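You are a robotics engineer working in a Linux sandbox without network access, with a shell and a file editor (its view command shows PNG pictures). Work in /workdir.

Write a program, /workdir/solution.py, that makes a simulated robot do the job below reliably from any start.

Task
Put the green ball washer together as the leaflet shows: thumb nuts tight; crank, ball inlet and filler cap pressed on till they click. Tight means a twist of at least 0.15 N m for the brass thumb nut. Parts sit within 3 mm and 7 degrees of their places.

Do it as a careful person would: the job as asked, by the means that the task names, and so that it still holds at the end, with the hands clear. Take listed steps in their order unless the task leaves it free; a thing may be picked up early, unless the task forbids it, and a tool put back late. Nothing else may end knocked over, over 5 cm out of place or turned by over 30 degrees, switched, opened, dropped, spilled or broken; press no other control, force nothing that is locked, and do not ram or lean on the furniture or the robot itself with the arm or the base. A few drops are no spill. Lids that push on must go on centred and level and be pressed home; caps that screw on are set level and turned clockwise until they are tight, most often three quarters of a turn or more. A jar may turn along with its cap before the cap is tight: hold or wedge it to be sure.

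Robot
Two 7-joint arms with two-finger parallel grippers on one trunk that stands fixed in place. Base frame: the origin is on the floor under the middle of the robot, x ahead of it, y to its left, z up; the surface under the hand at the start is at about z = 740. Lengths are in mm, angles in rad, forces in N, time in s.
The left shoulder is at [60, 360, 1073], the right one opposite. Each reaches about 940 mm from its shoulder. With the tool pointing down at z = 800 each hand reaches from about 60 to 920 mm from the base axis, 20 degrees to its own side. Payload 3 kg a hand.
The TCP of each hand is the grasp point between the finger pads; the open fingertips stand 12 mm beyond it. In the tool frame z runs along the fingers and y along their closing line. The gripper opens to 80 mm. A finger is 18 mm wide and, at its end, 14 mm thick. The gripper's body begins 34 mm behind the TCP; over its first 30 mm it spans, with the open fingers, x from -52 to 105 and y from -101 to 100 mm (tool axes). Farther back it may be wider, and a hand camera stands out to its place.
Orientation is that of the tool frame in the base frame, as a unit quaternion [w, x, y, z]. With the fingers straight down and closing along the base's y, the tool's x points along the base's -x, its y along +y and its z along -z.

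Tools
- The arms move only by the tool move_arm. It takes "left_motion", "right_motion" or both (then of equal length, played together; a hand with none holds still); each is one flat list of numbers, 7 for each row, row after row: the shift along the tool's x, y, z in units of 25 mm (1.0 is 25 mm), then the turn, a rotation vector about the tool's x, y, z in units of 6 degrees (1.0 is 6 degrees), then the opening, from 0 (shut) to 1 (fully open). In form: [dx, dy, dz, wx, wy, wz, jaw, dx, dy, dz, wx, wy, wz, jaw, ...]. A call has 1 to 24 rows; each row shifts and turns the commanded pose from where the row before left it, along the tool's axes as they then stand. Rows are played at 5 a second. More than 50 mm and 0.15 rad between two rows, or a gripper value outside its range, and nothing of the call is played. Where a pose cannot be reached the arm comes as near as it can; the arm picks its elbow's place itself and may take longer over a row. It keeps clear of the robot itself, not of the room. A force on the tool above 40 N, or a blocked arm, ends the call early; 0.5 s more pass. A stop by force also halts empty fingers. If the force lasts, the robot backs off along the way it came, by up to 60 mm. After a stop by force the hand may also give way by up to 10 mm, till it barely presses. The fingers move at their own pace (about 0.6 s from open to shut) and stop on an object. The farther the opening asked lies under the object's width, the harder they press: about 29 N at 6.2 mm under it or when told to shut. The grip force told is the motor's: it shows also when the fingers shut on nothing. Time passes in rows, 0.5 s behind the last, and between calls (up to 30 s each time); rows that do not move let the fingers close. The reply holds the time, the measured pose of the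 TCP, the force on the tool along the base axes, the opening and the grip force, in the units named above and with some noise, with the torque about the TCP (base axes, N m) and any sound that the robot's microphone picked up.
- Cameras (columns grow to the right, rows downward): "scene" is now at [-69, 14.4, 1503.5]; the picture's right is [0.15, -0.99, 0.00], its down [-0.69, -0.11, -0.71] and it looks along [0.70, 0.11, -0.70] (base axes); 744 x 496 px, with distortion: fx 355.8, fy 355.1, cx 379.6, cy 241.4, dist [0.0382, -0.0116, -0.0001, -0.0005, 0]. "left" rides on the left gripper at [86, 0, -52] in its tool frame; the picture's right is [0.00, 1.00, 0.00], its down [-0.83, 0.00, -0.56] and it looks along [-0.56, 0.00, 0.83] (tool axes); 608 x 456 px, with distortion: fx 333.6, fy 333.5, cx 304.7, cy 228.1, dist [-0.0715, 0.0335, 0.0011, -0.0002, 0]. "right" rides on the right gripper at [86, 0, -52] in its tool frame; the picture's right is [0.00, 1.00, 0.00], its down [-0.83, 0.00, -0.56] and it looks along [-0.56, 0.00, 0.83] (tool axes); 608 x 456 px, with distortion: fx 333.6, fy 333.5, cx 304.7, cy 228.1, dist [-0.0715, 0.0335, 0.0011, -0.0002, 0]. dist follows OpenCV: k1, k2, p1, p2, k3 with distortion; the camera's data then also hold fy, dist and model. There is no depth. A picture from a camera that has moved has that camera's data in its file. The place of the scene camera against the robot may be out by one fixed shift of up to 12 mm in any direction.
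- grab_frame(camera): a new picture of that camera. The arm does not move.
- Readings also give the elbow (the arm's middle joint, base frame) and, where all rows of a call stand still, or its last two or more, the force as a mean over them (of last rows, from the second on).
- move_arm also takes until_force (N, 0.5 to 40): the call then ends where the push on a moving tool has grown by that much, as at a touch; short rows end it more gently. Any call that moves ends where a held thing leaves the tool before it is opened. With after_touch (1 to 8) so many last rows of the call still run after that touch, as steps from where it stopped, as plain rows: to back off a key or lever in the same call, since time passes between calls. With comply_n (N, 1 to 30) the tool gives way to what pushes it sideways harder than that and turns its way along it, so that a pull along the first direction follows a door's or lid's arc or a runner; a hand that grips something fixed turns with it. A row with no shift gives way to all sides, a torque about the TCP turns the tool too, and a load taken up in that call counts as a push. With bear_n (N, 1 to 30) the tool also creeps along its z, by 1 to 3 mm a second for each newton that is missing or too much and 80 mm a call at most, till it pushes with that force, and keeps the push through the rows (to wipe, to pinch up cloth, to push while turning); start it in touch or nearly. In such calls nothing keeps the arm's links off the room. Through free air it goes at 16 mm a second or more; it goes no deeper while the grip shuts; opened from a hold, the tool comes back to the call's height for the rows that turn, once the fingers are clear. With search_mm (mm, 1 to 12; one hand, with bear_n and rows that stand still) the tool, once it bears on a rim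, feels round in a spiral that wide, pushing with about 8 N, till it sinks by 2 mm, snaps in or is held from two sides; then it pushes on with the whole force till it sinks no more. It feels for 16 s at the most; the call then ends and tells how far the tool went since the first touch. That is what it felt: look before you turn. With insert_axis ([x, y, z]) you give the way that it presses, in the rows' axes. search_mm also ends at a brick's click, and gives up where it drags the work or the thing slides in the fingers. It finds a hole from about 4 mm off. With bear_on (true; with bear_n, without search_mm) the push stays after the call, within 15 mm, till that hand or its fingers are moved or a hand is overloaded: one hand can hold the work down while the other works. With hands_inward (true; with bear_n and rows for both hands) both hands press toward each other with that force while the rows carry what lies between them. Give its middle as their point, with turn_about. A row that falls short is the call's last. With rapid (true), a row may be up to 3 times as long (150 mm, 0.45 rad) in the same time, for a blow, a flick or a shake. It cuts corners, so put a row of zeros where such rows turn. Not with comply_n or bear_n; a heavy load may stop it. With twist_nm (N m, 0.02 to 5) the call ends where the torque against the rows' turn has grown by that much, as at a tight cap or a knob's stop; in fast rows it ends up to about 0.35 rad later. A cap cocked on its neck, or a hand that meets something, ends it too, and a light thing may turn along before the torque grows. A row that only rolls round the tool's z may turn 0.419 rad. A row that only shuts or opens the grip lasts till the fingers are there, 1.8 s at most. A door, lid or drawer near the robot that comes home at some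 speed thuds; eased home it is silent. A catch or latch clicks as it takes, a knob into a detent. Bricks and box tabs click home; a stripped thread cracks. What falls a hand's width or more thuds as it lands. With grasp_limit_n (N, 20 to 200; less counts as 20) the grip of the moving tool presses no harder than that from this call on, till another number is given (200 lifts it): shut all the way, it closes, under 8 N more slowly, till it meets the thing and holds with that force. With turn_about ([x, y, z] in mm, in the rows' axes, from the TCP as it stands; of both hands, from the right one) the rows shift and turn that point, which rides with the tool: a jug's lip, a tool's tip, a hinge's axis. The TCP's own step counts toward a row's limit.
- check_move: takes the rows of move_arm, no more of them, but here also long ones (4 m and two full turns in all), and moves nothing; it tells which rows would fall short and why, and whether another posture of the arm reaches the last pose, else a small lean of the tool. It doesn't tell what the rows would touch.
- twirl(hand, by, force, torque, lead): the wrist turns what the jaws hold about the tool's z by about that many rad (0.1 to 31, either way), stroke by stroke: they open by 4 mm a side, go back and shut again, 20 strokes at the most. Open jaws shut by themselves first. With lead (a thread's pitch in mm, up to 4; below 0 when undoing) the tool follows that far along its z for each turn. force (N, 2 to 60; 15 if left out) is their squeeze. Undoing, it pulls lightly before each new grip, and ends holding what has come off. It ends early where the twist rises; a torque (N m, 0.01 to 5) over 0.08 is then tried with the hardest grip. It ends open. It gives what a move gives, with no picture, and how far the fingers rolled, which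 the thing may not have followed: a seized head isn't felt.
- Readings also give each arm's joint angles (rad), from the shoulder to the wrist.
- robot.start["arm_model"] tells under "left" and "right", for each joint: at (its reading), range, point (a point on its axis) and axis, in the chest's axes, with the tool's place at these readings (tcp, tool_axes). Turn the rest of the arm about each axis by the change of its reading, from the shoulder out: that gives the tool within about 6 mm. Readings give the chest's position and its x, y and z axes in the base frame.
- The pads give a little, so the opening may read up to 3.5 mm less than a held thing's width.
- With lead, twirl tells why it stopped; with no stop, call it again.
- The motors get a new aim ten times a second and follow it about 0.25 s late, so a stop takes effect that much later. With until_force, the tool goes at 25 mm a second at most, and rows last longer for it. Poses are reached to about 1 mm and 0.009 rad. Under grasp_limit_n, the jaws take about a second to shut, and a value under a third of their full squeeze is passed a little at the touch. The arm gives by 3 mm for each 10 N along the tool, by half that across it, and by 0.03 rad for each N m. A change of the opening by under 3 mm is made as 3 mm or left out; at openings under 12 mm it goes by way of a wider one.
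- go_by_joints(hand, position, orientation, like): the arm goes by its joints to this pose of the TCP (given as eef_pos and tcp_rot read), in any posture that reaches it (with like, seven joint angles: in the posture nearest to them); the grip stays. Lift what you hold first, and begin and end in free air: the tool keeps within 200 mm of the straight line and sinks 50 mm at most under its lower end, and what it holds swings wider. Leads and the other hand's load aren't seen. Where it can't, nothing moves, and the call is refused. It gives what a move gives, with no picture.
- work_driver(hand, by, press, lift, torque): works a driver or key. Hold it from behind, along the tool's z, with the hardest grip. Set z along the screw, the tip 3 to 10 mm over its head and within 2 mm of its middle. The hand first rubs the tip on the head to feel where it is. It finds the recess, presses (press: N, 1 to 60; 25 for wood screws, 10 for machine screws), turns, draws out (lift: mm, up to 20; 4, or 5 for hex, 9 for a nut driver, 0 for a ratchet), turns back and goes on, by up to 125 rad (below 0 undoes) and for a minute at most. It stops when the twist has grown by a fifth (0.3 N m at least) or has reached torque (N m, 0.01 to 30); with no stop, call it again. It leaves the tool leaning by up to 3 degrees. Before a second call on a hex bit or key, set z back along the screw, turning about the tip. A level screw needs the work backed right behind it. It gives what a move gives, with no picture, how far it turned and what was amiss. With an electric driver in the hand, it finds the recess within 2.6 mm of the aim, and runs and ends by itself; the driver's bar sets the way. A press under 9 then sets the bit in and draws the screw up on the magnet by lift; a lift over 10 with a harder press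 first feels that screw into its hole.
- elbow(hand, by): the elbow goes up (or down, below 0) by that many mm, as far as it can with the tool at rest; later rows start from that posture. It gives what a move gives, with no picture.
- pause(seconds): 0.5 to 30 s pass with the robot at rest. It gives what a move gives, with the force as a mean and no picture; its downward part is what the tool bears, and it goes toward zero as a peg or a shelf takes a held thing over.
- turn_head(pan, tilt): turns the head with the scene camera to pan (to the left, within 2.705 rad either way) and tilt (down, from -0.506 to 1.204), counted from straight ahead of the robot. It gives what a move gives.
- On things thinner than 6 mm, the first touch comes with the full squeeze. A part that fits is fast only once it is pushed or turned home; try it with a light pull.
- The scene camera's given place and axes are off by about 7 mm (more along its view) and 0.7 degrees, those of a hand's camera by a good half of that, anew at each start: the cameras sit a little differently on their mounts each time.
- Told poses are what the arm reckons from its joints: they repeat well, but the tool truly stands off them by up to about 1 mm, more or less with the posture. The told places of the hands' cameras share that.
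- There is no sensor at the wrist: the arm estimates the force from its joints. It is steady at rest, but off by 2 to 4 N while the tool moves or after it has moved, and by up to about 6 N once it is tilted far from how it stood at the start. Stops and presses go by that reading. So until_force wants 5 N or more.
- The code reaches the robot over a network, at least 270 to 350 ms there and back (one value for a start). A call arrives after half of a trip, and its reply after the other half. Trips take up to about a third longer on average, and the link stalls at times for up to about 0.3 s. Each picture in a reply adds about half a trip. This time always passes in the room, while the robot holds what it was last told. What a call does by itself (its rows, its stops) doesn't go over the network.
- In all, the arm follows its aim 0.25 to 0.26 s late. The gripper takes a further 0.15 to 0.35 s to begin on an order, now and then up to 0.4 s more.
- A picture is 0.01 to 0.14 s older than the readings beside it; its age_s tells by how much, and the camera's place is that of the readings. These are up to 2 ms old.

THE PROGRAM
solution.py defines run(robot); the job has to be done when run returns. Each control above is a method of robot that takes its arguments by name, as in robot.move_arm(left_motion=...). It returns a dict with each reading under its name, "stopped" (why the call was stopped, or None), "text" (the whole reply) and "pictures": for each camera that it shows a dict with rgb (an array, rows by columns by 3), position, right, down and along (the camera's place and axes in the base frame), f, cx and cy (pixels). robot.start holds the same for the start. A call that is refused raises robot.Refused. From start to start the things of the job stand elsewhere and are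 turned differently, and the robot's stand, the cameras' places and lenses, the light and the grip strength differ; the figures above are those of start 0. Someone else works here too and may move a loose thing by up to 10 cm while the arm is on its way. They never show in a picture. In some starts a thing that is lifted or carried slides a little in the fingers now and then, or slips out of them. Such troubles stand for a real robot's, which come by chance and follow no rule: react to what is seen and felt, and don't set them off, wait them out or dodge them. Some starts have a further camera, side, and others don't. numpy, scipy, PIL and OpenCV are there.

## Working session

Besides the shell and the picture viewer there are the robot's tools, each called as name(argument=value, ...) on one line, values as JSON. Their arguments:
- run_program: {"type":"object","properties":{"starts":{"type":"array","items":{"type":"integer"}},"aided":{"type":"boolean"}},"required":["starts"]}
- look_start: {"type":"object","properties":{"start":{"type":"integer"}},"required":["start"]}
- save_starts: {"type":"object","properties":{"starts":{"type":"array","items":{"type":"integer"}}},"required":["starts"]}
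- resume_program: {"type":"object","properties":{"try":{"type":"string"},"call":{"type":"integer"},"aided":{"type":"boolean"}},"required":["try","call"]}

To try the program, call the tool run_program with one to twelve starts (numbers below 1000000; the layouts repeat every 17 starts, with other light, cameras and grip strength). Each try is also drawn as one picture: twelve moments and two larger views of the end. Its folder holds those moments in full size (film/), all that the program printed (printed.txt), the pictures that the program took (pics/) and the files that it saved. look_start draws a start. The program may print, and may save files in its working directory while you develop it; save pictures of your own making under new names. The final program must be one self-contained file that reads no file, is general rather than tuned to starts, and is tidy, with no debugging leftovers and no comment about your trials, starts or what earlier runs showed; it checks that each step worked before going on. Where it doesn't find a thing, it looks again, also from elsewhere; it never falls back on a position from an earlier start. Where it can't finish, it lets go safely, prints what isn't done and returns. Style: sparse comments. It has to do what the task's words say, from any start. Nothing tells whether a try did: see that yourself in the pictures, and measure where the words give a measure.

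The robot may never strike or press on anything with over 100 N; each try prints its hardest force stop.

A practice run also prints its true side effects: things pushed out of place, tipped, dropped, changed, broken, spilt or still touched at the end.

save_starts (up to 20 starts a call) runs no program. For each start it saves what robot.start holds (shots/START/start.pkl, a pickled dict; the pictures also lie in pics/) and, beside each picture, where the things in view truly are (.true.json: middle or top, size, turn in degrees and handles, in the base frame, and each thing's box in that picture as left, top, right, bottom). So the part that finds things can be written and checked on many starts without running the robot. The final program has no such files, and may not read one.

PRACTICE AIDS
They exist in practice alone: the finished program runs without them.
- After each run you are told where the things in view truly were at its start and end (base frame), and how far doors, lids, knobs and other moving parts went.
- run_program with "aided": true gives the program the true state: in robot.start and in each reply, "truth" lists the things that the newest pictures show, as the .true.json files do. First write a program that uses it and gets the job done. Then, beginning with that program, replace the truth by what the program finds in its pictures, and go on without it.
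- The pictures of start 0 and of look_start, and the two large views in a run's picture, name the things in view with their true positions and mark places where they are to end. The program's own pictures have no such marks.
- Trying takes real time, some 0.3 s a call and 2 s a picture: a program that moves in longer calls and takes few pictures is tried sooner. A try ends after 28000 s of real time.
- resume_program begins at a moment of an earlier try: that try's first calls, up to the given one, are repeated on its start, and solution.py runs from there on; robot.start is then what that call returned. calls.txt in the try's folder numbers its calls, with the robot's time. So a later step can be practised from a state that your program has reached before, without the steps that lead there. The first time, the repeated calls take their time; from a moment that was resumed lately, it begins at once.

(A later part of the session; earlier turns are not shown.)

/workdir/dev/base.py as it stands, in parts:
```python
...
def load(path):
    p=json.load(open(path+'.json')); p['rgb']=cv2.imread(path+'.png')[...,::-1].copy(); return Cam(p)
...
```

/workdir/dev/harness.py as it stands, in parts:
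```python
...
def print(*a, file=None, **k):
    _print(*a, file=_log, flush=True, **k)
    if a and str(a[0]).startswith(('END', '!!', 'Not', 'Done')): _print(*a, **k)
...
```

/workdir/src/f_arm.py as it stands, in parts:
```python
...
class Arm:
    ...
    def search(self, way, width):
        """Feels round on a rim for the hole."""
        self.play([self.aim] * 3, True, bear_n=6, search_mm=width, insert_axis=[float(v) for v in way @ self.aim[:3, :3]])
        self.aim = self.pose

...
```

View /workdir/v/a.png

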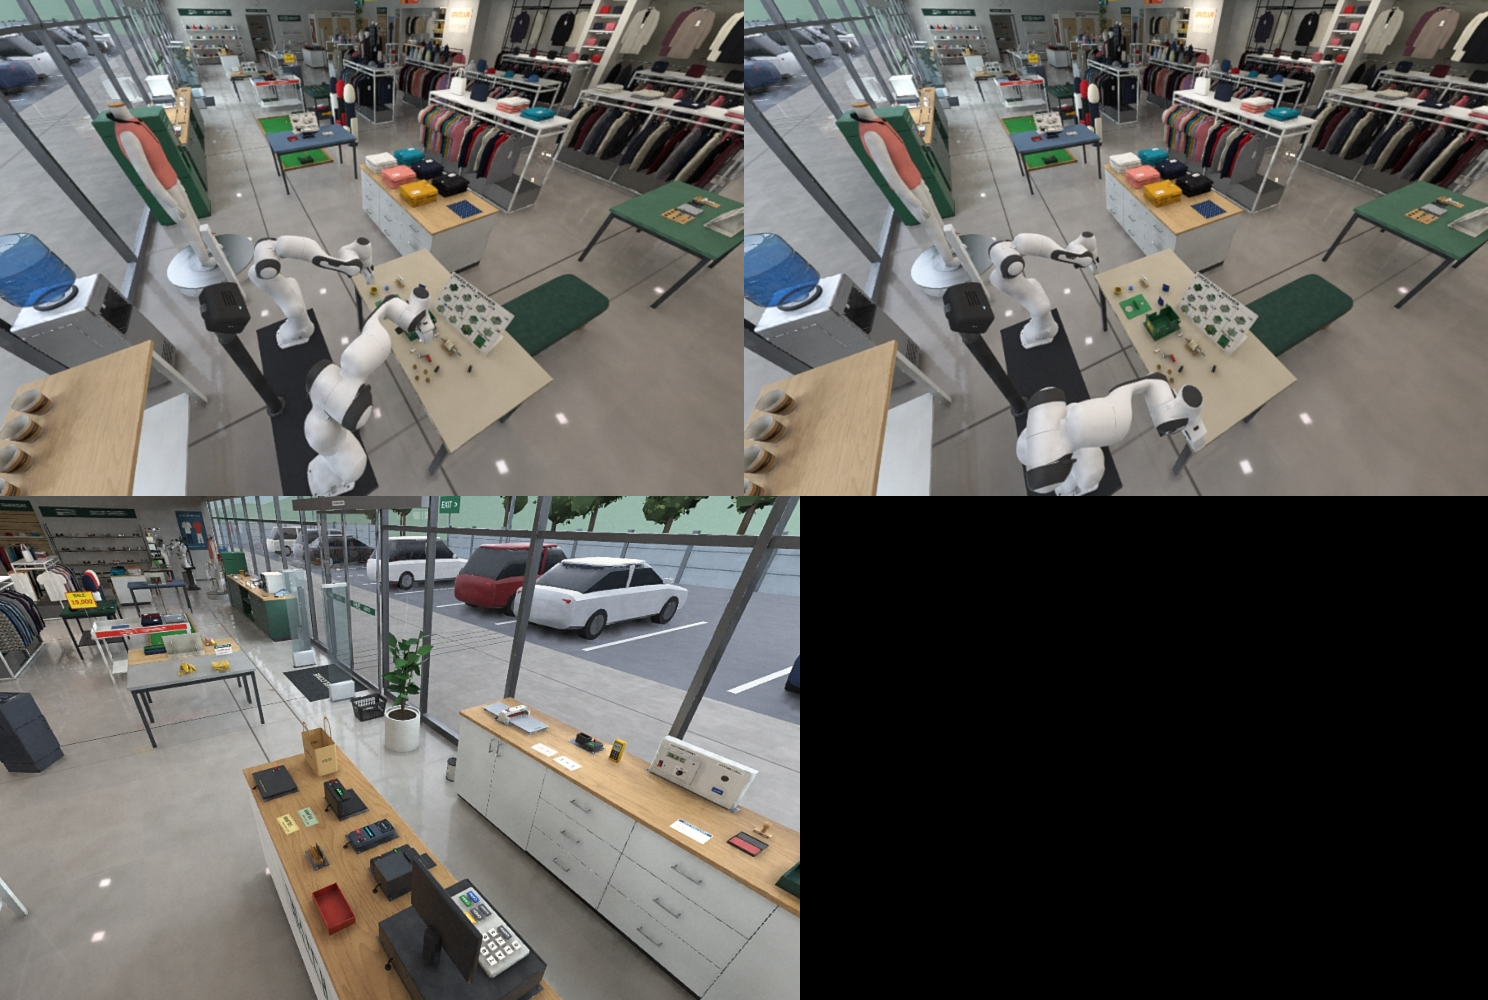

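```bash
cd /workdir && python3 - <<'E'
import glob,json,re
seen={}
for f in sorted(glob.glob('runs/*/pics/000_scene.json'))+sorted(glob.glob('shots/*/pics/000_scene.json')):
    s=re.search(r'start(\d+)|shots/(\d+)',f); s=int(s.group(1) or s.group(2))
    d=json.load(open(f)); seen[s]=(d['position'],d['along'],d['f'])
print(len(seen))
import numpy as np
P=np.array([v[0] for v in seen.values()])
print(np.median(P,0))
for s,v in sorted(seen.items()):
    if np.linalg.norm(np.array(v[0])-np.median(P,0))>80: print(s,v)
print(sorted(round(v[2]) for v in seen.values()))
E
sed -n 1,215p src/g_bench.py
```

```text
113
[ -68.9    9.5 1503.2]
221 ([87.9, -663.5, 2249.2], [0.3531, 0.6727, -0.6502], 261.4)
[261, 278, 279, 279, 282, 283, 286, 287, 287, 288, 289, 290, 290, 292, 293, 293, 294, 295, 295, 296, 296, 297, 297, 297, 298, 298, 298, 299, 300, 302, 302, 302, 302, 303, 303, 304, 304, 304, 305, 314, 316, 317, 317, 317, 318, 319, 319, 319, 320, 320, 321, 322, 324, 324, 324, 326, 328, 328, 328, 330, 331, 331, 331, 336, 337, 338, 339, 341, 342, 342, 343, 345, 346, 346, 346, 350, 350, 351, 351, 352, 355, 355, 356, 360, 361, 362, 366, 366, 366, 367, 367, 367, 368, 369, 369, 370, 370, 371, 374, 376, 376, 377, 377, 378, 380, 380, 384, 386, 386, 387, 387, 387, 389]
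# ---------------------------------------------------------------- the bench

CLEAR = 85.0    # above this height no loose part stands in the way


class Bench:
    """What is known of the table, and the looking and moving that go by it."""

    def __init__(self, robot):
        self.robot = robot
        self.arms = [Arm(robot, 'left'), Arm(robot, 'right')]
        self.level = 740.0
        self.things, self.mistakes, self.ground, self.blind = [], [], [], []
        self.upset, self.shunned = set(), Counter()
        self.tub = self.leaflet = None
        self.place = None    # where the washer belongs, while it is moved aside

    def standing(self):
        return [t for t in self.things if t.state != 'held'] + [t.rest for t in self.things if t.rest]

    def loose(self, kind):
        return [t for t in self.things if t.kind is kind and t.state == 'loose']

    def assembly(self):
        return [t for t in self.things if t is self.tub or t.state == 'seated']

    def washer(self):
        """The tub, and the lid once it is on."""
        return [t for t in self.assembly() if t.kind in (TUB, LID)]

    def cloud(self, *but):
        clouds = [apply(t.pose, t.kind.solid.cloud) for t in self.standing() if t not in but]
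        return np.concatenate(clouds + [np.zeros((0, 3))]).astype(np.float32)

    def leave_rest(self, thing):
        self.things.append(thing.rest)
        thing.rest = None

    def lose(self, thing):
        thing.state = 'lost'
        self.things.remove(thing)
        self.mistakes.append((thing.kind, thing.middle))
        self.upset.add(thing.kind)

    # ------------------------------------------------------------ moving

    def tracks(self, arm, goal):
        """Ways over the table to a goal, the best first. A part is carried round the open tub, not over it."""
        ends = np.array([arm.aim[:2, 3], goal[:2, 3]])
        if not arm.held or arm.held.kind is LID or len(self.washer()) > 1:
            return [ends]
        ring = apply(self.tub.pose, np.array([(0, -90, 0), (-125, -85, 0), (-125, 85, 0), (0, 90, 0)]))

        def cost(track):
            points = np.concatenate([np.linspace(a, b, 40) for a, b in zip(track, track[1:])])
            x, y, _ = np.abs(apply(inv(self.tub.pose), np.c_[points, points[:, 0]])).T
            return np.linalg.norm(np.diff(points, axis=0), axis=1) @ np.where((x < 95) & (y < 62), 9, 1)[1:] + 40 * len(track)

        detours = [np.r_[ends[:1], ring[a:b, :2][::way], ends[1:]] for b in range(5) for a in range(b) for way in (1, -1)]
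        return [track for track in sorted(detours, key=cost)[:4] if cost(track) < cost(ends)] + [ends]

    def route(self, arm, goal):
        """Waypoints up and across, to above a goal, that keep the hand clear of everything known and suit the joints."""
        hand, cloud, ends, rough = arm.hand, self.cloud(), (arm.aim[2, 3], goal[2, 3]), []
        for track, turns in product(self.tracks(arm, goal), arm.chain.turnings(arm.aim, goal)):
            for height in self.level + np.arange(CLEAR, 400, 15):
                way = waypoints(track, np.maximum(height, ends), turns)
                poses = way[:1] + [T for leg in zip(way, way[1:]) for T in line(*leg, 39, 20)[::-2][::-1]]
                if all(hand.clearance(T, cloud, self.level + CLEAR - 24) > 18 for T in poses):
                    q, costs = arm.chain.solve(poses)
                    if arm.chain.clearance(q, cloud) > 22:
                        strain = np.isinf(costs[1:-1]).sum() + 4 * (np.abs(np.diff(q, axis=0)) > 0.7).sum()
                        if not strain:
                            return way
                        rough.append((strain, way))
                        break
        if not rough:
            raise Trouble('no free way for the arm')
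        print('   ROUGH', [r[0] for r in rough])  #dbg
        return min(rough, key=lambda entry: entry[0])[1]

    def travel(self, arm, goal, alone=True):
        for other in self.arms:
            if alone and other is not arm:
                self.park(other)
        arm.parked = False
        for again in (True, False):
            way = self.route(arm, goal)
            poses = line(arm.aim, way[0], 90) if distance(arm.aim, way[0]) > 1 else []
            stopped = arm.play(poses + [T for leg in zip(way, way[1:]) for T in line(*leg, 170)])
            if stopped != 'fell short' or not again:
                break
            self.unwind(arm)
        if stopped:
            raise Trouble('the arm did not get there')
        if distance(way[-1], goal) > 1 and arm.feel(goal) > 4:
            arm.move(shift(z=30) @ arm.aim, 40)
            raise Trouble('something is in the way')

    def parking(self, arm):
        return shift(430, 470 * arm.side, self.level + 280) @ DOWN

    def park(self, arm):
        if not arm.parked:
            way = [arm.aim, *self.route(arm, self.parking(arm)), self.parking(arm)]
            if arm.play([T for leg in zip(way, way[1:]) if not np.allclose(*leg) for T in line(*leg, 150)]) == 'fell short':
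                self.unwind(arm)
                arm.move(self.parking(arm))
            arm.parked = True

    def unwind(self, arm):
        """Frees an arm that has run into the ends of its joints: well up, then by the joints into the usual posture."""
        arm.move(shift(z=max(0, self.level + 310 - arm.aim[2, 3])) @ arm.aim, 60)
        goals = [between(self.parking(arm), shift(*arm.pose[:3, 3]) @ DOWN, part) @ rz(yaw) for yaw in (0, 60, -60) for part in (0, 0.5, 1)]
        if arm.pose[2, 3] < self.level + 250 or not any(arm.swing(goal) for goal in goals):
            raise Trouble('the arm is at the ends of its joints')

    def stand_off(self, arm, target, reach, yaw=0.0, lean=10.0):
        """Takes the camera to look at a point from about that distance and heading."""
        hand, cloud = arm.hand, self.cloud()
        ways = sorted(((turned, leaned, farther) for turned in spread(90, 15) for leaned in spread(30, 10) for farther in (0, 50)),
                      key=lambda w: abs(w[0]) + abs(w[1]) + w[2])
        poses = []
        for turned, leaned, farther in ways:
            camera = rz(yaw + turned) @ ry(lean + leaned) @ DOWN @ arm.mount
            poses.append(placed(camera, target - (reach + farther) * camera[:3, 2]) @ inv(arm.mount))
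        for pose, q, cost in zip(poses, *arm.chain.solve(poses)):
            if cost < 8 and hand.clearance(pose, cloud, self.level + CLEAR - 24) > 20 and arm.chain.clearance(q, cloud) > 28:
                self.travel(arm, pose)
                return True
        return False

    # ------------------------------------------------------------ looking

    def look(self, arm):
        view = View(self.robot.grab_frame(camera=arm.name)['pictures'][arm.name], self.level, arm.hue)
        view.pose = shift(*arm.bias) @ view.told @ arm.camera_error
        self.list_blockers(arm, view)
        return view

    def list_blockers(self, arm, view):
        tool = inv(arm.mount)
        view.blockers = [(arm, FINGER, tool @ rz(side) @ shift(y=arm.opening / 2)) for side in (0, 180)]
        view.blockers += [(t, t.kind.solid, view.local(t.pose)) for t in self.standing()]
        if arm.held:
            view.blockers.append((arm.held, arm.held.kind.solid, tool @ arm.grip))

    def find_fixtures(self):
        """The tub and the leaflet, roughly, from the head."""
        for arm in self.arms:
            self.park(arm)
        for pan in (None, 0.0, 0.4, -0.4):
            if pan is not None:
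                self.robot.turn_head(pan=pan, tilt=0.75)
            view = View(self.robot.grab_frame(camera='scene')['pictures']['scene'], self.level)
            pose = find_tub(view)
            if pose is not None:
                self.tub = Thing(TUB, pose, 'fixed')
                self.leaflet = Thing(LEAFLET, find_leaflet(view, self.tub), 'fixed')
                self.things = [self.tub, self.leaflet]
                return
        raise Trouble('the tub was not found')

    def sight_washer(self, view):
        """Likely poses of the tub within some centimetres of where it is thought to be."""
        bodies, masks, T = self.washer(), tub_masks(view), self.tub.pose
        pieces = [(t.kind.solid, inv(T) @ t.pose) for t in bodies]
        for reach, yaws in ((110, spread(16, 4)), (20, spread(4, 1))):
            T = max((slide_pose(view, pieces, T @ rz(yaw), masks, ((-reach, -reach), (reach, reach))) for yaw in yaws),
                    key=lambda t: t[0])[1]
        view.blockers = [blocker for blocker in view.blockers if blocker[0] not in self.assembly()]
        found = []
        for rise in (0, -3, 3) if len(bodies) == 1 else (0,):
            poses = T @ twists(spread(9, 1.5), spread(9, 1.5), rise, 0, 0, spread(4, 0.8))
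            scores = edge_scores(view, None, pieces[-1][0], view.local(poses @ pieces[-1][1]))
            found.append(poses[scores.argmax()])
        return found

    def find_fingers(self, arm, views):
        """Where the hand's camera sits, roughly, by how it sees the open fingers."""
        told = arm.mount @ inv(arm.camera_error)
        errors = twists(spread(12, 0.8), spread(12, 0.8), spread(21, 1.5), 0, 0, 0)
        for view in views:
            view.blockers = []
        scores = sum(edge_scores(view, arm, FINGER_MARKS, inv(told @ errors)) for view in views)
        sightings = [(view, arm, FINGER_MARKS, lambda x: inv(told @ twist(x))) for view in views]
        x, _ = max((fit_edges(sightings, (8, 8, 12, 0.2, 0.2, 0.4), (4, 3, 2), [*errors[k, :3, 3], 0, 0, 0])
                    for k in np.argsort(-scores)[:20]), key=lambda fit: sum(fit[1]))
        arm.camera_error, arm.mount = twist(x), told @ twist(x)
        for view in views:
            view.pose = view.told @ arm.camera_error
            self.list_blockers(arm, view)

    def place_tub(self, pose):
        self.leaflet.pose, self.tub.pose = shift(*(pose - self.tub.pose)[:3, 3]) @ self.leaflet.pose, pose

    def calibrate(self, arm):
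        """Learns where the hand's camera truly sits, and where the tub stands, from several views of the tub."""
        views, tubs, tools = [], [], []
        for reach, yaw, lean in ((320, 0, 15), (230, 70, 0), (240, -95, 5), (250, -170, 25), (230, 0, -10), (280, -45, 0), (280, 30, 20)):
            if len(views) < 5 and self.stand_off(arm, self.tub.middle, reach, yaw * arm.side, lean):
                view = self.look(arm)
                if not views:
                    self.find_fingers(arm, [view])
                T, share = max((fit_pose(view, self.tub, view.local(pose), (4, 4, 4, 1, 1, 2), (5, 3, 2, 2))
                                for pose in self.sight_washer(view)), key=lambda fit: fit[1])
                if share > 0.55:
                    arm.hue = view.hue
                    views.append(view)
                    tubs.append(T)
                    tools.append(arm.pose)
                    self.place_tub(shift(*(view.pose @ T)[:2, 3], self.level) @ rz(heading(view.pose @ T)))
        if len(views) < 3:
            raise Trouble('the tub was not seen well')
        self.find_fingers(arm, views)
```

```bash
cd /workdir && sed -n 1,150p src/c_vision.py; grep -n "def prepare" -A45 src/i_job.py
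```

```text
# ---------------------------------------------------------------- pictures

def blur(image, sigma):
    return cv2.GaussianBlur(image, (0, 0), sigma)


def disc(radius):
    return cv2.getStructuringElement(cv2.MORPH_ELLIPSE, (2 * round(radius) + 1,) * 2)


class View:
    """One picture with its lens, the pose of its camera and, once known, the table's hue in that camera."""

    def __init__(self, picture, level=740.0, hue=None):
        self.rgb = np.asarray(picture['rgb'])[..., :3]
        self.size = np.array(self.rgb.shape[1::-1])
        self.focal = np.array([picture['f'], picture.get('fy', picture['f'])])
        self.centre = np.array([picture['cx'], picture['cy']])
        self.lens = np.array(picture.get('dist', np.zeros(5)), float)
        self.pose = self.told = pose_of(picture['position'], np.transpose([picture[k] for k in ('right', 'down', 'along')]))
        self.level, self.hue = level, hue
        self.blockers = []
        tone = self.rgb.astype(np.float32)
        self.tone = blur(tone * np.float32(120 / np.percentile(tone, 70)), 0.6)

    def local(self, T):
        return inv(self.pose) @ T

    def project(self, points):
        """Pixels of points given in the camera's axes."""
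        n = points[..., :2] / np.maximum(points[..., 2:], 1.0)
        x, y = n[..., 0], n[..., 1]
        k1, k2, p1, p2, k3 = self.lens
        r = np.minimum(x * x + y * y, 2.0)
        skew = np.stack([2 * p1 * x * y + p2 * (r + 2 * x * x), p1 * (r + 2 * y * y) + 2 * p2 * x * y], -1)
        pixels = (n * (1 + r * (k1 + r * (k2 + r * k3)))[..., None] + skew) * self.focal + self.centre
        return np.clip(pixels, -9000, 9000)

    def pixels(self, points):
        return self.project(apply(inv(self.pose), points))

    def on_level(self, pixels, z):
        K = np.array([[self.focal[0], 0, self.centre[0]], [0, self.focal[1], self.centre[1]], [0, 0, 1]])
        n = cv2.undistortPoints(np.asarray(pixels, float).reshape(-1, 1, 2), K, self.lens).reshape(-1, 2)
        rays = np.c_[n, np.ones(len(n))] @ self.pose[:3, :3].T
        return self.pose[:3, 3] + rays * (z - self.pose[2, 3]) / np.minimum(rays[:, 2:], -1e-3)

    def shows(self, points, but=None):
        """Which points in the camera's axes lie in the picture with nothing known in front of them."""
        uv = self.project(points)
        ok = (points[:, 2] > 20) & (uv > 3).all(1) & (uv < self.size - 4).all(1)
        rays = unit(points)
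        for owner, solid, T in self.blockers:
            if owner is not but:
                middle = apply(T, solid.middle)
                near = ok & (np.linalg.norm(np.cross(rays, middle), axis=1) < solid.radius)
                if near.any():
                    back = inv(T)
                    ok[near] = ~solid.hides(back[:3, 3], apply(back, points[near]))
        return ok

    def paint(self, canvas, solid, T, colour=None, origin=(0, 0), zoom=1.0):
        """Draws a solid at T in the camera's axes, far pieces first."""
        points = apply(T, solid.corners)
        uv = np.round((self.project(points) - origin) * zoom * 8).astype(np.int32)
        pieces = zip(np.split(points, solid.cuts), np.split(uv, solid.cuts), solid.colours)
        for piece, corners, own in sorted(pieces, key=lambda p: -np.linalg.norm(p[0], axis=1).min()):
            if piece[:, 2].max() > 20:
                cv2.fillConvexPoly(canvas, cv2.convexHull(corners), colour or own, shift=3)
        for outline, normal, own in solid.prints:
            if (inv(T)[:3, 3] - outline[0]) @ normal > 0:
                corners = np.round((self.project(apply(T, outline)) - origin) * zoom * 8).astype(np.int32)
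                cv2.fillConvexPoly(canvas, corners, colour or own, shift=3)
        return canvas

    def sample(self, image, pixels):
        uv = np.ascontiguousarray(pixels, np.float32).reshape(len(pixels), -1, 2)
        values = cv2.remap(image, uv, None, cv2.INTER_LINEAR, borderMode=cv2.BORDER_REPLICATE)
        return values.reshape(pixels.shape[:-1] + image.shape[2:])

    @cached_property
    def colours(self):
        """The colour class of each pixel, judged against the table top near it."""
        log = np.log(blur(self.tone, 0.7) + 8)
        look = np.dstack([log[..., 0] - log[..., 1], log[..., 2] - log[..., 1], log.mean(2)])
        coarse = cv2.resize(look, None, fx=0.125, fy=0.125, interpolation=cv2.INTER_AREA)
        grid = np.mgrid[:coarse.shape[0], :coarse.shape[1]][::-1].reshape(2, -1).T * 8 + 3.5
        ground = self.on_level(grid, self.level).reshape(coarse.shape)
        bare = (np.abs(ground[..., 0] - 700) < 200) & (np.abs(ground[..., 1] - 80) < 520) & (coarse[..., 2] > 4.2)
        if self.hue is None:
            hues = coarse[bare & (coarse[..., 0] > -0.3), :2]
            self.hue = hues[cKDTree(hues).query_ball_point(hues, 0.03, return_length=True).argmax()]
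        table = np.float32([*self.hue, 4.8])
        for band, bright in ((0.08, 5), (0.08, 0.5), (0.05, 0.25)):
            bare &= (np.abs(coarse - table) < (band, band, bright)).all(2)
            table = np.median(coarse[bare], 0) if bare.sum() > 20 else table
        weight = bare[..., None].astype(np.float32)
        nearby = blur((coarse - table) * weight, 3) / (blur(weight, 3)[..., None] + 0.02)
        red, blue, light = np.moveaxis(look - table - cv2.resize(nearby, tuple(self.size)), 2, 0)
        slope = np.hypot(*np.gradient(look[..., 2]))
        scale = self.focal[0] / max(self.pose[2, 3] - self.level, 100)
        odd = ((light > 0.1) | (blue > 0.055) | (slope > 0.045)).astype(np.uint8)
        odd = cv2.erode(cv2.morphologyEx(odd, cv2.MORPH_CLOSE, disc(2.5 * scale)), disc(1))
        dark = cv2.morphologyEx((light < -0.62).astype(np.uint8), cv2.MORPH_OPEN, disc(1.2 * scale))
        classes = np.where(odd, PALE, TABLE).astype(np.uint8)
        classes[(blue < -0.13) & (red > 0.06)] = WOOD
        classes[(dark > 0) & (blue > -0.1)] = BLACK
        classes[(blue < -0.42) & (red > -0.2)] = YELLOW
        classes[red < -0.3] = GREEN
        classes[(blue > 0.4) & (red < -0.25)] = BLUE
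        classes[(red > 0.45) & (blue > -0.3)] = RED
        return classes

    @cached_property
    def grain(self):
        """The direction of the edge at each pixel as a doubled angle, its length telling how clear it is."""
        down, right = np.gradient(blur(self.tone, 0.5), axis=(0, 1))
        xx, yy, xy = (right * right).sum(2), (down * down).sum(2), (right * down).sum(2)
        power = xx + yy
        return np.dstack([xx - yy, 2 * xy]) / (power + 4 * np.sqrt(power) + 6)[..., None]

    def find_edges(self, pixels, normals, reach):
        """Offset along each normal to the likeliest edge in reach, and how clear that edge is."""
        steps = np.arange(-reach - 1.5, reach + 1.6, 0.5)
        line = pixels[:, None] + steps[:, None] * normals[:, None]
        across = normals[:, None, ::-1] * (1.2, -1.2)
        profile = sum(self.sample(self.tone, line + k * across) for k in (-1, 0, 1)) / 3
        slope = np.linalg.norm(profile[:, 4:] - profile[:, :-4], axis=2) / 2
        left, mid, right = slope[:, :-2], slope[:, 1:-1], slope[:, 2:]
        steps = steps[3:-3]
        score = ((mid >= left) & (mid > right)) * mid / (mid + 12) * np.exp(-(steps / reach) ** 2)
        row, best = np.arange(len(mid)), score.argmax(1)
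        left, mid, right = left[row, best], mid[row, best], right[row, best]
        offset = steps[best] + 0.25 * np.clip((right - left) / np.maximum(2 * mid - left - right, 1e-6), -1, 1)
        return offset, (score[row, best] > 0) * mid ** 2 / (mid ** 2 + 25)


def edge_scores(view, owner, solid, poses):
    """How well each of many like poses, in the camera's axes, lays the solid's edges along the picture's."""
    T = poses[len(poses) // 2]
    points, along, rounding = solid.seen_edges(inv(T)[:3, 3])
    keep = np.flatnonzero(view.shows(apply(T, points), owner))
    if len(keep) < 8:
        return 1e-6 * (np.arange(len(poses)) == len(poses) // 2)
    keep = keep[np.linspace(0, len(keep) - 1, min(len(keep), 130)).astype(int)]
    uv, ahead = (view.project(p @ poses[:, :3, :3].transpose(0, 2, 1) + poses[:, None, :3, 3])
                 for p in (points[keep], points[keep] + 0.2 * along[keep]))
    x, y = np.moveaxis(unit(ahead - uv), 2, 0)
    grain, weight = view.sample(view.grain, uv), np.where(rounding[keep], 0.5, 1)
    return (grain[..., 0] * (y * y - x * x) - grain[..., 1] * 2 * x * y) @ weight / weight.sum()
8:    def prepare(self):
9-        bench = self.bench
10-        bench.find_fixtures()
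11-        for arm in bench.arms[::-1]:
12-            bench.calibrate(arm)
13-            bench.survey(arm, 0, 2)
14-        for arm in bench.arms:
15-            bench.survey(arm, 2, None)
16-
17-    def home(self, seat, out=0.0):
18-        return self.bench.tub.pose @ shift(*out * seat.way) @ seat.pose
19-
20-    def amiss(self, seat):
21-        """The part that was seen to sit wrongly in a seat and is still there, or None."""
22-        thing = seat.thing
23-        return thing if thing and thing.state == 'loose' and distance(thing.pose, self.home(seat)) < 30 else None
24-
25-    # ------------------------------------------------------------ taking and leaving
26-
27-    def fetch(self, plan, seat):
28-        """Looks closely at a plan's part and picks it up. Tells whether it is in the hand."""
29-        bench, arm, grip, kind = self.bench, plan.arm, plan.grip, plan.thing.kind
30-        hover = shift(z=max(45, bench.level + CLEAR + 16 - plan.start.tool[2, 3])) @ plan.start.tool
31-        arm.jaw = min(80, grip.width + 12)
32-        bench.travel(arm, hover)
33-        expected, in_seat, seen = plan.thing.middle, plan.thing is self.amiss(seat), bench.observe(arm)
34-        if plan.thing in bench.things and plan.thing not in seen:
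35-            if not in_seat:
36-                raise Trouble(f'the {kind.name} is hidden from the hand')
37-            seen.append(plan.thing)
38-        thing = next((t for t in seen if t.kind is kind and np.linalg.norm(t.middle - expected) < 10), None)
39-        pose = thing and kind.nearest(thing.pose, plan.start.pose)
40-        if thing is None or angle(pose, plan.start.pose) > 12:
41-            bench.blind.append(plan.start.tool)
42-            return False
43-        tool = pose @ grip.pose
44-        cloud = bench.cloud(thing)
45-        if room_for(bench, tool, arm.jaw, cloud)[1] < 1.5 or not arm.wrist_passes(cloud, (hover - tool)[2, 3]):
46-            raise Trouble(f'there is no room to take the {kind.name}')
47-        arm.move(placed(tool, (*tool[:2, 3], arm.aim[2, 3])), 30)
48-        return self.grasp(arm, grip, thing, pose, hover, plan.stop.seated, seat if in_seat else None)
49-
50-    def grasp(self, arm, grip, thing, pose, hover, exact, seat):
51-        """Goes down on a part from above it and lifts it; if exact, measures how it sits in the fingers.
52-
53-        A part in a seat is first tried with a light pull, and left there if it is fast. Tells whether it was lifted.
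```

```bash
cd /workdir && python3 -c "
from PIL import Image
a=[Image.open('runs/048_start221/pics/'+n).convert('RGB') for n in ('000_left.png','000_right.png')]
m=Image.new('RGB',(1216,456)); m.paste(a[0],(0,0)); m.paste(a[1],(608,0)); m.save('v/a.png')"; cat runs/048_start221/pics/000_left.json; echo; cat runs/048_start221/pics/000_right.json; echo; cat dev/harness.py; grep -n "leaflet\|LEAFLET" src/*.py; grep -n "def slide_pose" -A36 src/*.py; grep -n "^class Arm" -A40 src/f_arm.py; head -14 src/a_geom.py
```

```text
{"position": [392.4, 308.3, 1125.9], "right": [0.0009, 1.0, 0.0001], "down": [0.8281, -0.0009, 0.5606], "along": [0.5606, -0.0004, -0.8281], "f": 333.6, "cx": 304.7, "cy": 228.1, "fy": 333.5, "dist": [-0.0715, 0.0335, 0.0011, -0.0002, 0], "model": "radial", "age_s": 0.027}
{"position": [453.5, -136.6, 1162.5], "right": [0.0007, 1.0, 0.0], "down": [0.827, -0.0006, 0.5621], "along": [0.5621, -0.0004, -0.827], "f": 333.6, "cx": 304.7, "cy": 228.1, "fy": 333.5, "dist": [-0.0715, 0.0335, 0.0011, -0.0002, 0], "model": "radial", "age_s": 0.027}
# ======== DEV HARNESS ========
import pickle, time, io, base64, sys, traceback, os
np.set_printoptions(suppress=True, precision=2, linewidth=200)
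KINDS = {k.name: k for k in list(globals().values()) if isinstance(k, Kind)}
PICS = []
_print = print
_log = open('log.txt', 'w')
def print(*a, file=None, **k):
    _print(*a, file=_log, flush=True, **k)
    if a and str(a[0]).startswith(('END', '!!', 'Not', 'Done')): _print(*a, **k)
VERBOSE = globals().get('VERBOSE', 1)
def P6(T): return f"[{T[0,3]:.1f} {T[1,3]:.1f} {T[2,3]:.1f} | " + ' '.join(f'{a:.1f}' for a in np.degrees(rotvec(T))) + ']'
class Overtime(BaseException): pass
T0 = time.time()
def watchdog():
    if time.time() - T0 > 4200 or time.process_time() > 1500: raise Overtime()
_spot = spot
def spot(*a):
    watchdog(); return _spot(*a)
_ways_to = ways_to
def ways_to(*a, **k):
    watchdog(); return _ways_to(*a, **k)
class Spy:
    def __init__(s, robot, n=0):
        s.r = robot; s.start = robot.start; s.Refused = robot.Refused; s.n = n; s.t = 0; s.truth = robot.start.get('truth'); s.hard = 0
    def __getattr__(s, name):
        f = getattr(s.r, name)
        def call(**k):
            watchdog(); o = f(**k); s.n += 1
            s.t = o.get('t', s.t)
            if o.get('truth'): s.truth = o['truth']
            if name == 'grab_frame':
                o['pictures'][k['camera']]['no'] = s.n; PICS.append(s.n)
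                if VERBOSE: print(f"  #{s.n} pic {k['camera']}")
            elif 'left_eef_pos' in o:
                h = k.get('hand') or ('left' if 'left_motion' in k else 'right')
                extra = {a: (round(b, 3) if isinstance(b, float) else b) for a, b in k.items() if 'motion' not in a and a not in ('hand', 'like', 'position', 'orientation')}
                lines = [l for l in o['text'].split('\n') if not l.startswith(('t:', 'left_', 'right_', 'chest', 'head', 'stops so')) and 'joints allow' not in l and l.strip()]
                if VERBOSE or o['stopped'] or lines:
                    print(f"  #{s.n} {s.t:.0f}s {name[:4]} {h[0]} n{len(k.get(h + '_motion', [])) // 7} {o[h + '_eef_pos']} F{o[h + '_wrist_force']} {'M' + str(o[h + '_moment']) if 'twist_nm' in k or name != 'move_arm' else ''} o{o[h + '_opening']} g{o[h + '_finger_force']} q3 {o[h + '_joint angles'][2]:.1f}", extra or '', ' '.join(lines).replace('the force on the tool changed by as much as was asked; the commanded pose now lies on the row', 'TOUCH').replace("'s line, as far along as the tool got", '')[:400])
            return o
        return call
class Pk(pickle.Pickler):
    def persistent_id(s, o):
        if isinstance(o, Kind): return 'K' + o.name
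        if isinstance(o, Spy): return 'robot'
        if isinstance(o, type) and o.__name__ in globals() and globals()[o.__name__] is o and o.__name__ not in ('Rotation',): return 'C' + o.__name__
def checkpoint(obj, spy, tag):
    obj.bench.shunned.clear(); b = io.BytesIO(); Pk(b).dump((spy.n, obj)); open(f'state_{spy.n:04d}_{tag}.pkl', 'wb').write(b.getvalue())
def restore(data, spy):
    class U(pickle.Unpickler):
        def persistent_load(s, i): return spy if i == 'robot' else KINDS[i[1:]] if i[0] == 'K' else globals()[i[1:]]
    n, obj = U(io.BytesIO(data)).load(); spy.n = n
    return obj
_vinit = View.__init__
def _v(self, picture, *a):
    _vinit(self, picture, *a); self.no = picture.get('no', 0)
View.__init__ = _v
FITS = []; QUIET = [0]
def note(view, thing, T, tag=''):
    FITS.append((view.no, thing.kind.name, T, tag, [(getattr(getattr(o, 'kind', None), 'name', 'finger'), B) for o, s, B in view.blockers if o is not thing]))
_fit_pose = fit_pose
def fit_pose(view, thing, T, *a, **k):
    R, share = _fit_pose(view, thing, T, *a, **k)
    QUIET[0] = sys._getframe(1).f_code.co_name == 'fit' and (sys._getframe(2).f_code.co_name == 'inspect' or max(a[0][:3]) > 1.6)
    if not QUIET[0]: note(view, thing, R, f'{share:.2f}')
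    m = shift(*thing.kind.solid.middle)
    if VERBOSE and not QUIET[0]: print(f"     fit {thing.kind.name} {P6(inv(T @ m) @ R @ m)} share {share:.2f} like {likeness(view, thing, thing.kind.solid, R):.2f}")
    return R, share
def spotted(view, matches):
    ms = sorted(matches, key=lambda m: -m.colour - m.share)
    if ms and ms[0].colour + ms[0].share > 1.0:
        t, c, e = ms[0]; up = lambda t: np.round(t.pose[2, :3]).astype(int)
        other = next((m for m in ms if np.linalg.norm(m.thing.middle - t.middle) < 25 and ((up(m.thing) != up(t)).any() or angle(t.kind.nearest(m.thing.pose, t.pose), t.pose) > 20)), None)
        print(f"     spot {t.kind.name} {t.middle.round(1)} up {up(t)} yaw {heading(t.pose):.0f} {c:.2f}+{e:.2f} vis {in_sight(view, None, t.kind.solid, t.pose):.2f} range {np.linalg.norm(t.middle - view.pose[:3, 3]):.0f}", f'next {up(other.thing)} {other.colour:.2f}+{other.share:.2f}' if other else '')
        note(view, t, view.local(t.pose), f'spot {c:.2f}+{e:.2f}')
_observe = Bench.observe
def _o(self, arm, *a, **k):
    before = {t: t.middle for t in self.things}; t0 = time.process_time()
    r = _observe(self, arm, *a, **k)
    print(f"     observe {time.process_time() - t0:.1f}s", ' '.join(f"{t.kind.name.split()[-1][:4]}{np.linalg.norm(t.middle - before[t]):.1f}" if t in before else '+' + t.kind.name for t in r), ' '.join(f'LOST {t.kind.name} {p}' for t, p in before.items() if not any(u.kind is t.kind and np.linalg.norm(u.middle - p) < 6 for u in self.things)))
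    return r
Bench.observe = _o
_cal = Bench.calibrate
_fit_edges = fit_edges
def fit_edges(sightings, slack, *a, **k):
    x, sh = _fit_edges(sightings, slack, *a, **k)
    if len(slack) >= 10: print('     joint', x[:10], np.round(sh, 2))
    return x, sh
def _c(self, arm):
    r = _cal(self, arm); print('CAL', arm.name, P6(arm.camera_error), arm.bias, 'tub', P6(self.tub.pose), 'leaflet', P6(self.leaflet.pose)); return r
Bench.calibrate = _c
_plan_for = plan_for
def plan_for(bench, seat):
    t0 = time.process_time(); p = _plan_for(bench, seat)
    if p is None: print(f'PLAN {seat.name} {time.process_time() - t0:.1f}s NONE'); return p
    print(f'PLAN {seat.name} {time.process_time() - t0:.1f}s', f"cost {p.cost:.1f} {p.arm.name} w{p.grip.width}{' skewed' * p.grip.skewed} {'' if p.stop.seated else 'STOPOVER'} tool {P6(p.start.tool @ DOWN)} -> {P6(p.stop.tool @ DOWN)}")
    return p
_shove = Job.shove
def _s(self, place):
    print('SHOVE', P6(self.bench.tub.pose), '->', P6(place)); _shove(self, place); print('  shoved', P6(self.bench.tub.pose))
Job.shove = _s
CASES = []; JOB = []
_look = Bench.look
def _l(self, arm):
    if JOB and sys._getframe(1).f_code.co_name != 'calibrate':
        b = io.BytesIO(); Pk(b).dump((JOB[0], arm, sys._getframe(1).f_locals.get('seat'))); CASES.append((self.robot.n + 1, sys._getframe(1).f_code.co_name, b.getvalue()))
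    return _look(self, arm)
Bench.look = _l
def run(robot):
    global T0; T0 = time.time(); spy = Spy(robot); t0 = time.time(); c0 = time.process_time()
    try:
        if 'STATE' in globals():
            now = robot.start if 'left_eef_pos' in robot.start else None
            gap = lambda d: sum(np.linalg.norm(a.pose[:3, 3] - now[a.name + '_eef_pos']) for a in restore(base64.b64decode(d), spy).bench.arms)
            obj = restore(base64.b64decode(min(STATE, key=gap) if now else STATE[0]), spy)
            for arm in obj.bench.arms:
                was = arm.pose
                if 'left_eef_pos' in robot.start: arm.read(robot.start)
                else: arm.read(robot.pause(seconds=0.5)); spy.n += 1
                assert distance(was, arm.pose) < 3, f'replay drifted {arm.name} {distance(was, arm.pose):.0f}'
            obj.seats = [a if a.done else b for a, b in zip(obj.seats, leaflet_order())]
            resumed(obj, spy)
        else:
            main(spy)
    except (Exception, Overtime):
        print('!!', traceback.format_exc()[-900:])
    L = open('log.txt').readlines()
    _print('TROUBLES', [l.strip()[9:-1] for l in L if l.startswith('Trouble')], {k: n for k in ('STOPOVER', 'SHOVE', "DRAG", "ROUGH", 'SEARCHED', 'PUSHED', 'SLID', 'LOST') for n in [sum(k in l for l in L)] if n})
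    pickle.dump((PICS, FITS), open('fits.pkl', 'wb')); pickle.dump(CASES, open('cases.pkl', 'wb'))
    print(f'END calls {spy.n} robot time {spy.t:.0f} real {time.time() - t0:.0f} cpu {time.process_time() - c0:.0f}')
SEATS = globals().get('SEATS', (0, 99))
def extra(j): pass
def work(j, spy):
    try:
      for i, s in enumerate(j.seats[:SEATS[1]]):
        if not s.done:
            print('=====', s.name); j.bench.shunned.clear()
            if not keep_trying(lambda: j.install(s), 36): break
            keep_trying(j.put_washer_back, 2)
            checkpoint(j, spy, f's{i}')
      extra(j)
    except Stuck as e: print('!! Stuck', e)
    keep_trying(j.withdraw, 3)
    print('Not fitted', [s.name for s in j.seats if not s.done], 'unsure', [s.name for s in j.seats if s.done and (s.press or s.kind is NUT) and not s.fast])
def main(spy):
    j = Job(spy); JOB[:] = [j]
    if keep_trying(j.prepare, 3): checkpoint(j, spy, 'survey'); work(j, spy)
def resumed(j, spy): JOB[:] = [j]; work(j, spy)
src/b_models.py:123:def make_leaflet():
src/d_kit.py:163:LEAFLET = Kind('leaflet', make_leaflet())
src/d_kit.py:177:def leaflet_order():
src/d_kit.py:178:    """The seats in the order of the leaflet's steps."""
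src/e_find.py:213:def find_leaflet(view, tub):
src/e_find.py:214:    """The leaflet behind the tub, by its outline and its twelve figures."""
src/e_find.py:224:        score = edge_scores(view, None, LEAFLET.solid, view.local(poses)) + 2 * (dark - blank)
src/g_bench.py:15:        self.tub = self.leaflet = None
src/g_bench.py:149:        """The tub and the leaflet, roughly, from the head."""
src/g_bench.py:159:                self.leaflet = Thing(LEAFLET, find_leaflet(view, self.tub), 'fixed')
src/g_bench.py:160:                self.things = [self.tub, self.leaflet]
src/g_bench.py:195:        self.leaflet.pose, self.tub.pose = shift(*(pose - self.tub.pose)[:3, 3]) @ self.leaflet.pose, pose
src/g_bench.py:220:        poses = self.leaflet.pose @ twists(spread(27, 1.5), spread(16, 2), 0, 0, 0, spread(5, 0.5))
src/g_bench.py:221:        self.leaflet.pose = poses[sum(edge_scores(view, self.leaflet, LEAFLET.solid, view.local(poses)) for view in views).argmax()]
src/g_bench.py:290:        """Whether a part could lie on the table at a point: in reach, beside the tub and the lid, and before the leaflet."""
src/g_bench.py:291:        x, y, _ = apply(inv(self.leaflet.pose), point)
src/i_job.py:6:        self.seats = leaflet_order()
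src/e_find.py:42:def slide_pose(view, pieces, T, masks, box):
src/e_find.py-43-    """The score and the pose of the best match near T, for pieces given relative to T."""
src/e_find.py-44-    score, pixels = slide_template(view, [(solid, T @ P) for solid, P in pieces], masks, box)
src/e_find.py-45-    middle = apply(T @ pieces[-1][1], pieces[-1][0].middle)
src/e_find.py-46-    return score, shift(*view.on_level(view.pixels(middle) + pixels, middle[2])[0] - middle) @ T
src/e_find.py-47-
src/e_find.py-48-
src/e_find.py-49-def blobs(mask, least):
src/e_find.py-50-    _, _, stats, centres = cv2.connectedComponentsWithStats(mask.astype(np.uint8))
src/e_find.py-51-    return [(centres[i], stats[i]) for i in np.argsort(-stats[:, 4]) if i and stats[i, 4] >= least]
src/e_find.py-52-
src/e_find.py-53-
src/e_find.py-54-class Sight:
src/e_find.py-55-    """What a view holds beyond the things that are already accounted for."""
src/e_find.py-56-
src/e_find.py-57-    def __init__(self, view, known):
src/e_find.py-58-        self.view = view
src/e_find.py-59-        self.drawn = np.zeros(view.size[::-1], np.uint8)
src/e_find.py-60-        self.covered = np.zeros_like(self.drawn)
src/e_find.py-61-        for owner, solid, T in view.blockers:
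src/e_find.py-62-            if not isinstance(owner, Thing):
src/e_find.py-63-                view.paint(self.covered, solid, T, 1)
src/e_find.py-64-        for thing in known:
src/e_find.py-65-            self.account(thing)
src/e_find.py-66-
src/e_find.py-67-    def account(self, thing):
src/e_find.py-68-        self.view.paint(self.drawn, thing.kind.solid, self.view.local(thing.pose))
src/e_find.py-69-
src/e_find.py-70-    def spare(self, colour):
src/e_find.py-71-        """Pixels of a colour that no known thing explains."""
src/e_find.py-72-        own = self.drawn > 0 if colour in (PALE, BLACK) else SUITS[self.drawn, colour] > 0
src/e_find.py-73-        taken = cv2.dilate(own.astype(np.uint8) | self.covered, disc(2))
src/e_find.py-74-        return (self.view.colours == colour) & (taken == 0)
src/e_find.py-75-
src/e_find.py-76-    def masks(self, solid, key):
src/e_find.py-77-        """How well each pixel suits each colour of a solid, and the surround of one that is sought by a key colour."""
src/e_find.py-78-        classes = self.view.colours
97:class Arm:
98-    """One arm: what it reads, where its camera sits and what it holds."""
99-
100-    def __init__(self, robot, name):
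101-        self.robot, self.name = robot, name
102-        start = robot.start
103-        self.side = 1 if name == 'left' else -1
104-        chest = pose_of(start['chest position'], np.transpose(start['chest axes']))
105-        self.chain = Chain(start['arm_model'][name], chest, self.side)
106-        self.read(start)
107-        self.aim, self.jaw = self.pose, 80.0
108-        self.mount, self.camera_error = inv(self.pose) @ View(start['pictures'][name]).told, np.eye(4)
109-        self.bias, self.hue = np.zeros(3), None
110-        self.held = self.grip = self.width = self.least = self.origin = self.first_look = None
111-        self.parked = self.clicked = False
112-
113-    def read(self, reply):
114-        w, *xyz = reply[self.name + '_tcp_rot']
115-        self.pose = pose_of(reply[self.name + '_eef_pos'], Rotation.from_quat([*xyz, w]).as_matrix())
116-        self.force = np.array(reply[self.name + '_wrist_force'])  #dbg
117-        self.moment = np.array(reply[self.name + '_moment'])  #dbg
118-        self.opening = reply[self.name + '_opening']
119-        self.joints = np.array(reply[self.name + '_joint angles'])
120-        if re.search('heard:.*(snap|click)', reply['text']):
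121-            self.clicked = True
122-        return reply
123-
124-    def lost_grip(self):
125-        return self.opening < self.least
126-
127-    @property
128-    def hand(self):
129-        return Hand(max(self.jaw, self.opening), self.held and (self.held.kind.solid, self.grip))
130-
131-    def play(self, poses, touching=False, **how):
132-        """Runs through poses, one a row, from the pose last aimed at. Returns why it stopped early, or None."""
133-        for first in range(0, len(poses), 24):
134-            path = [self.aim, *poses[first:first + 24]]
135-            steps = [inv(a) @ b for a, b in zip(path, path[1:])]
136-            rows = [float(v) for step in steps for v in (*step[:3, 3] / 25, *rotvec(step) / rad(6), self.jaw / 80)]
137-            try:
"""Assembles the green ball washer with two arms and their hand cameras."""
import re
from collections import Counter, namedtuple
from functools import cached_property, lru_cache
from itertools import product

import cv2
import numpy as np
from scipy.optimize import least_squares
from scipy.spatial import Delaunay, cKDTree
from scipy.spatial.distance import cdist
from scipy.spatial.transform import Rotation

X, Y, Z = np.eye(3)
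```

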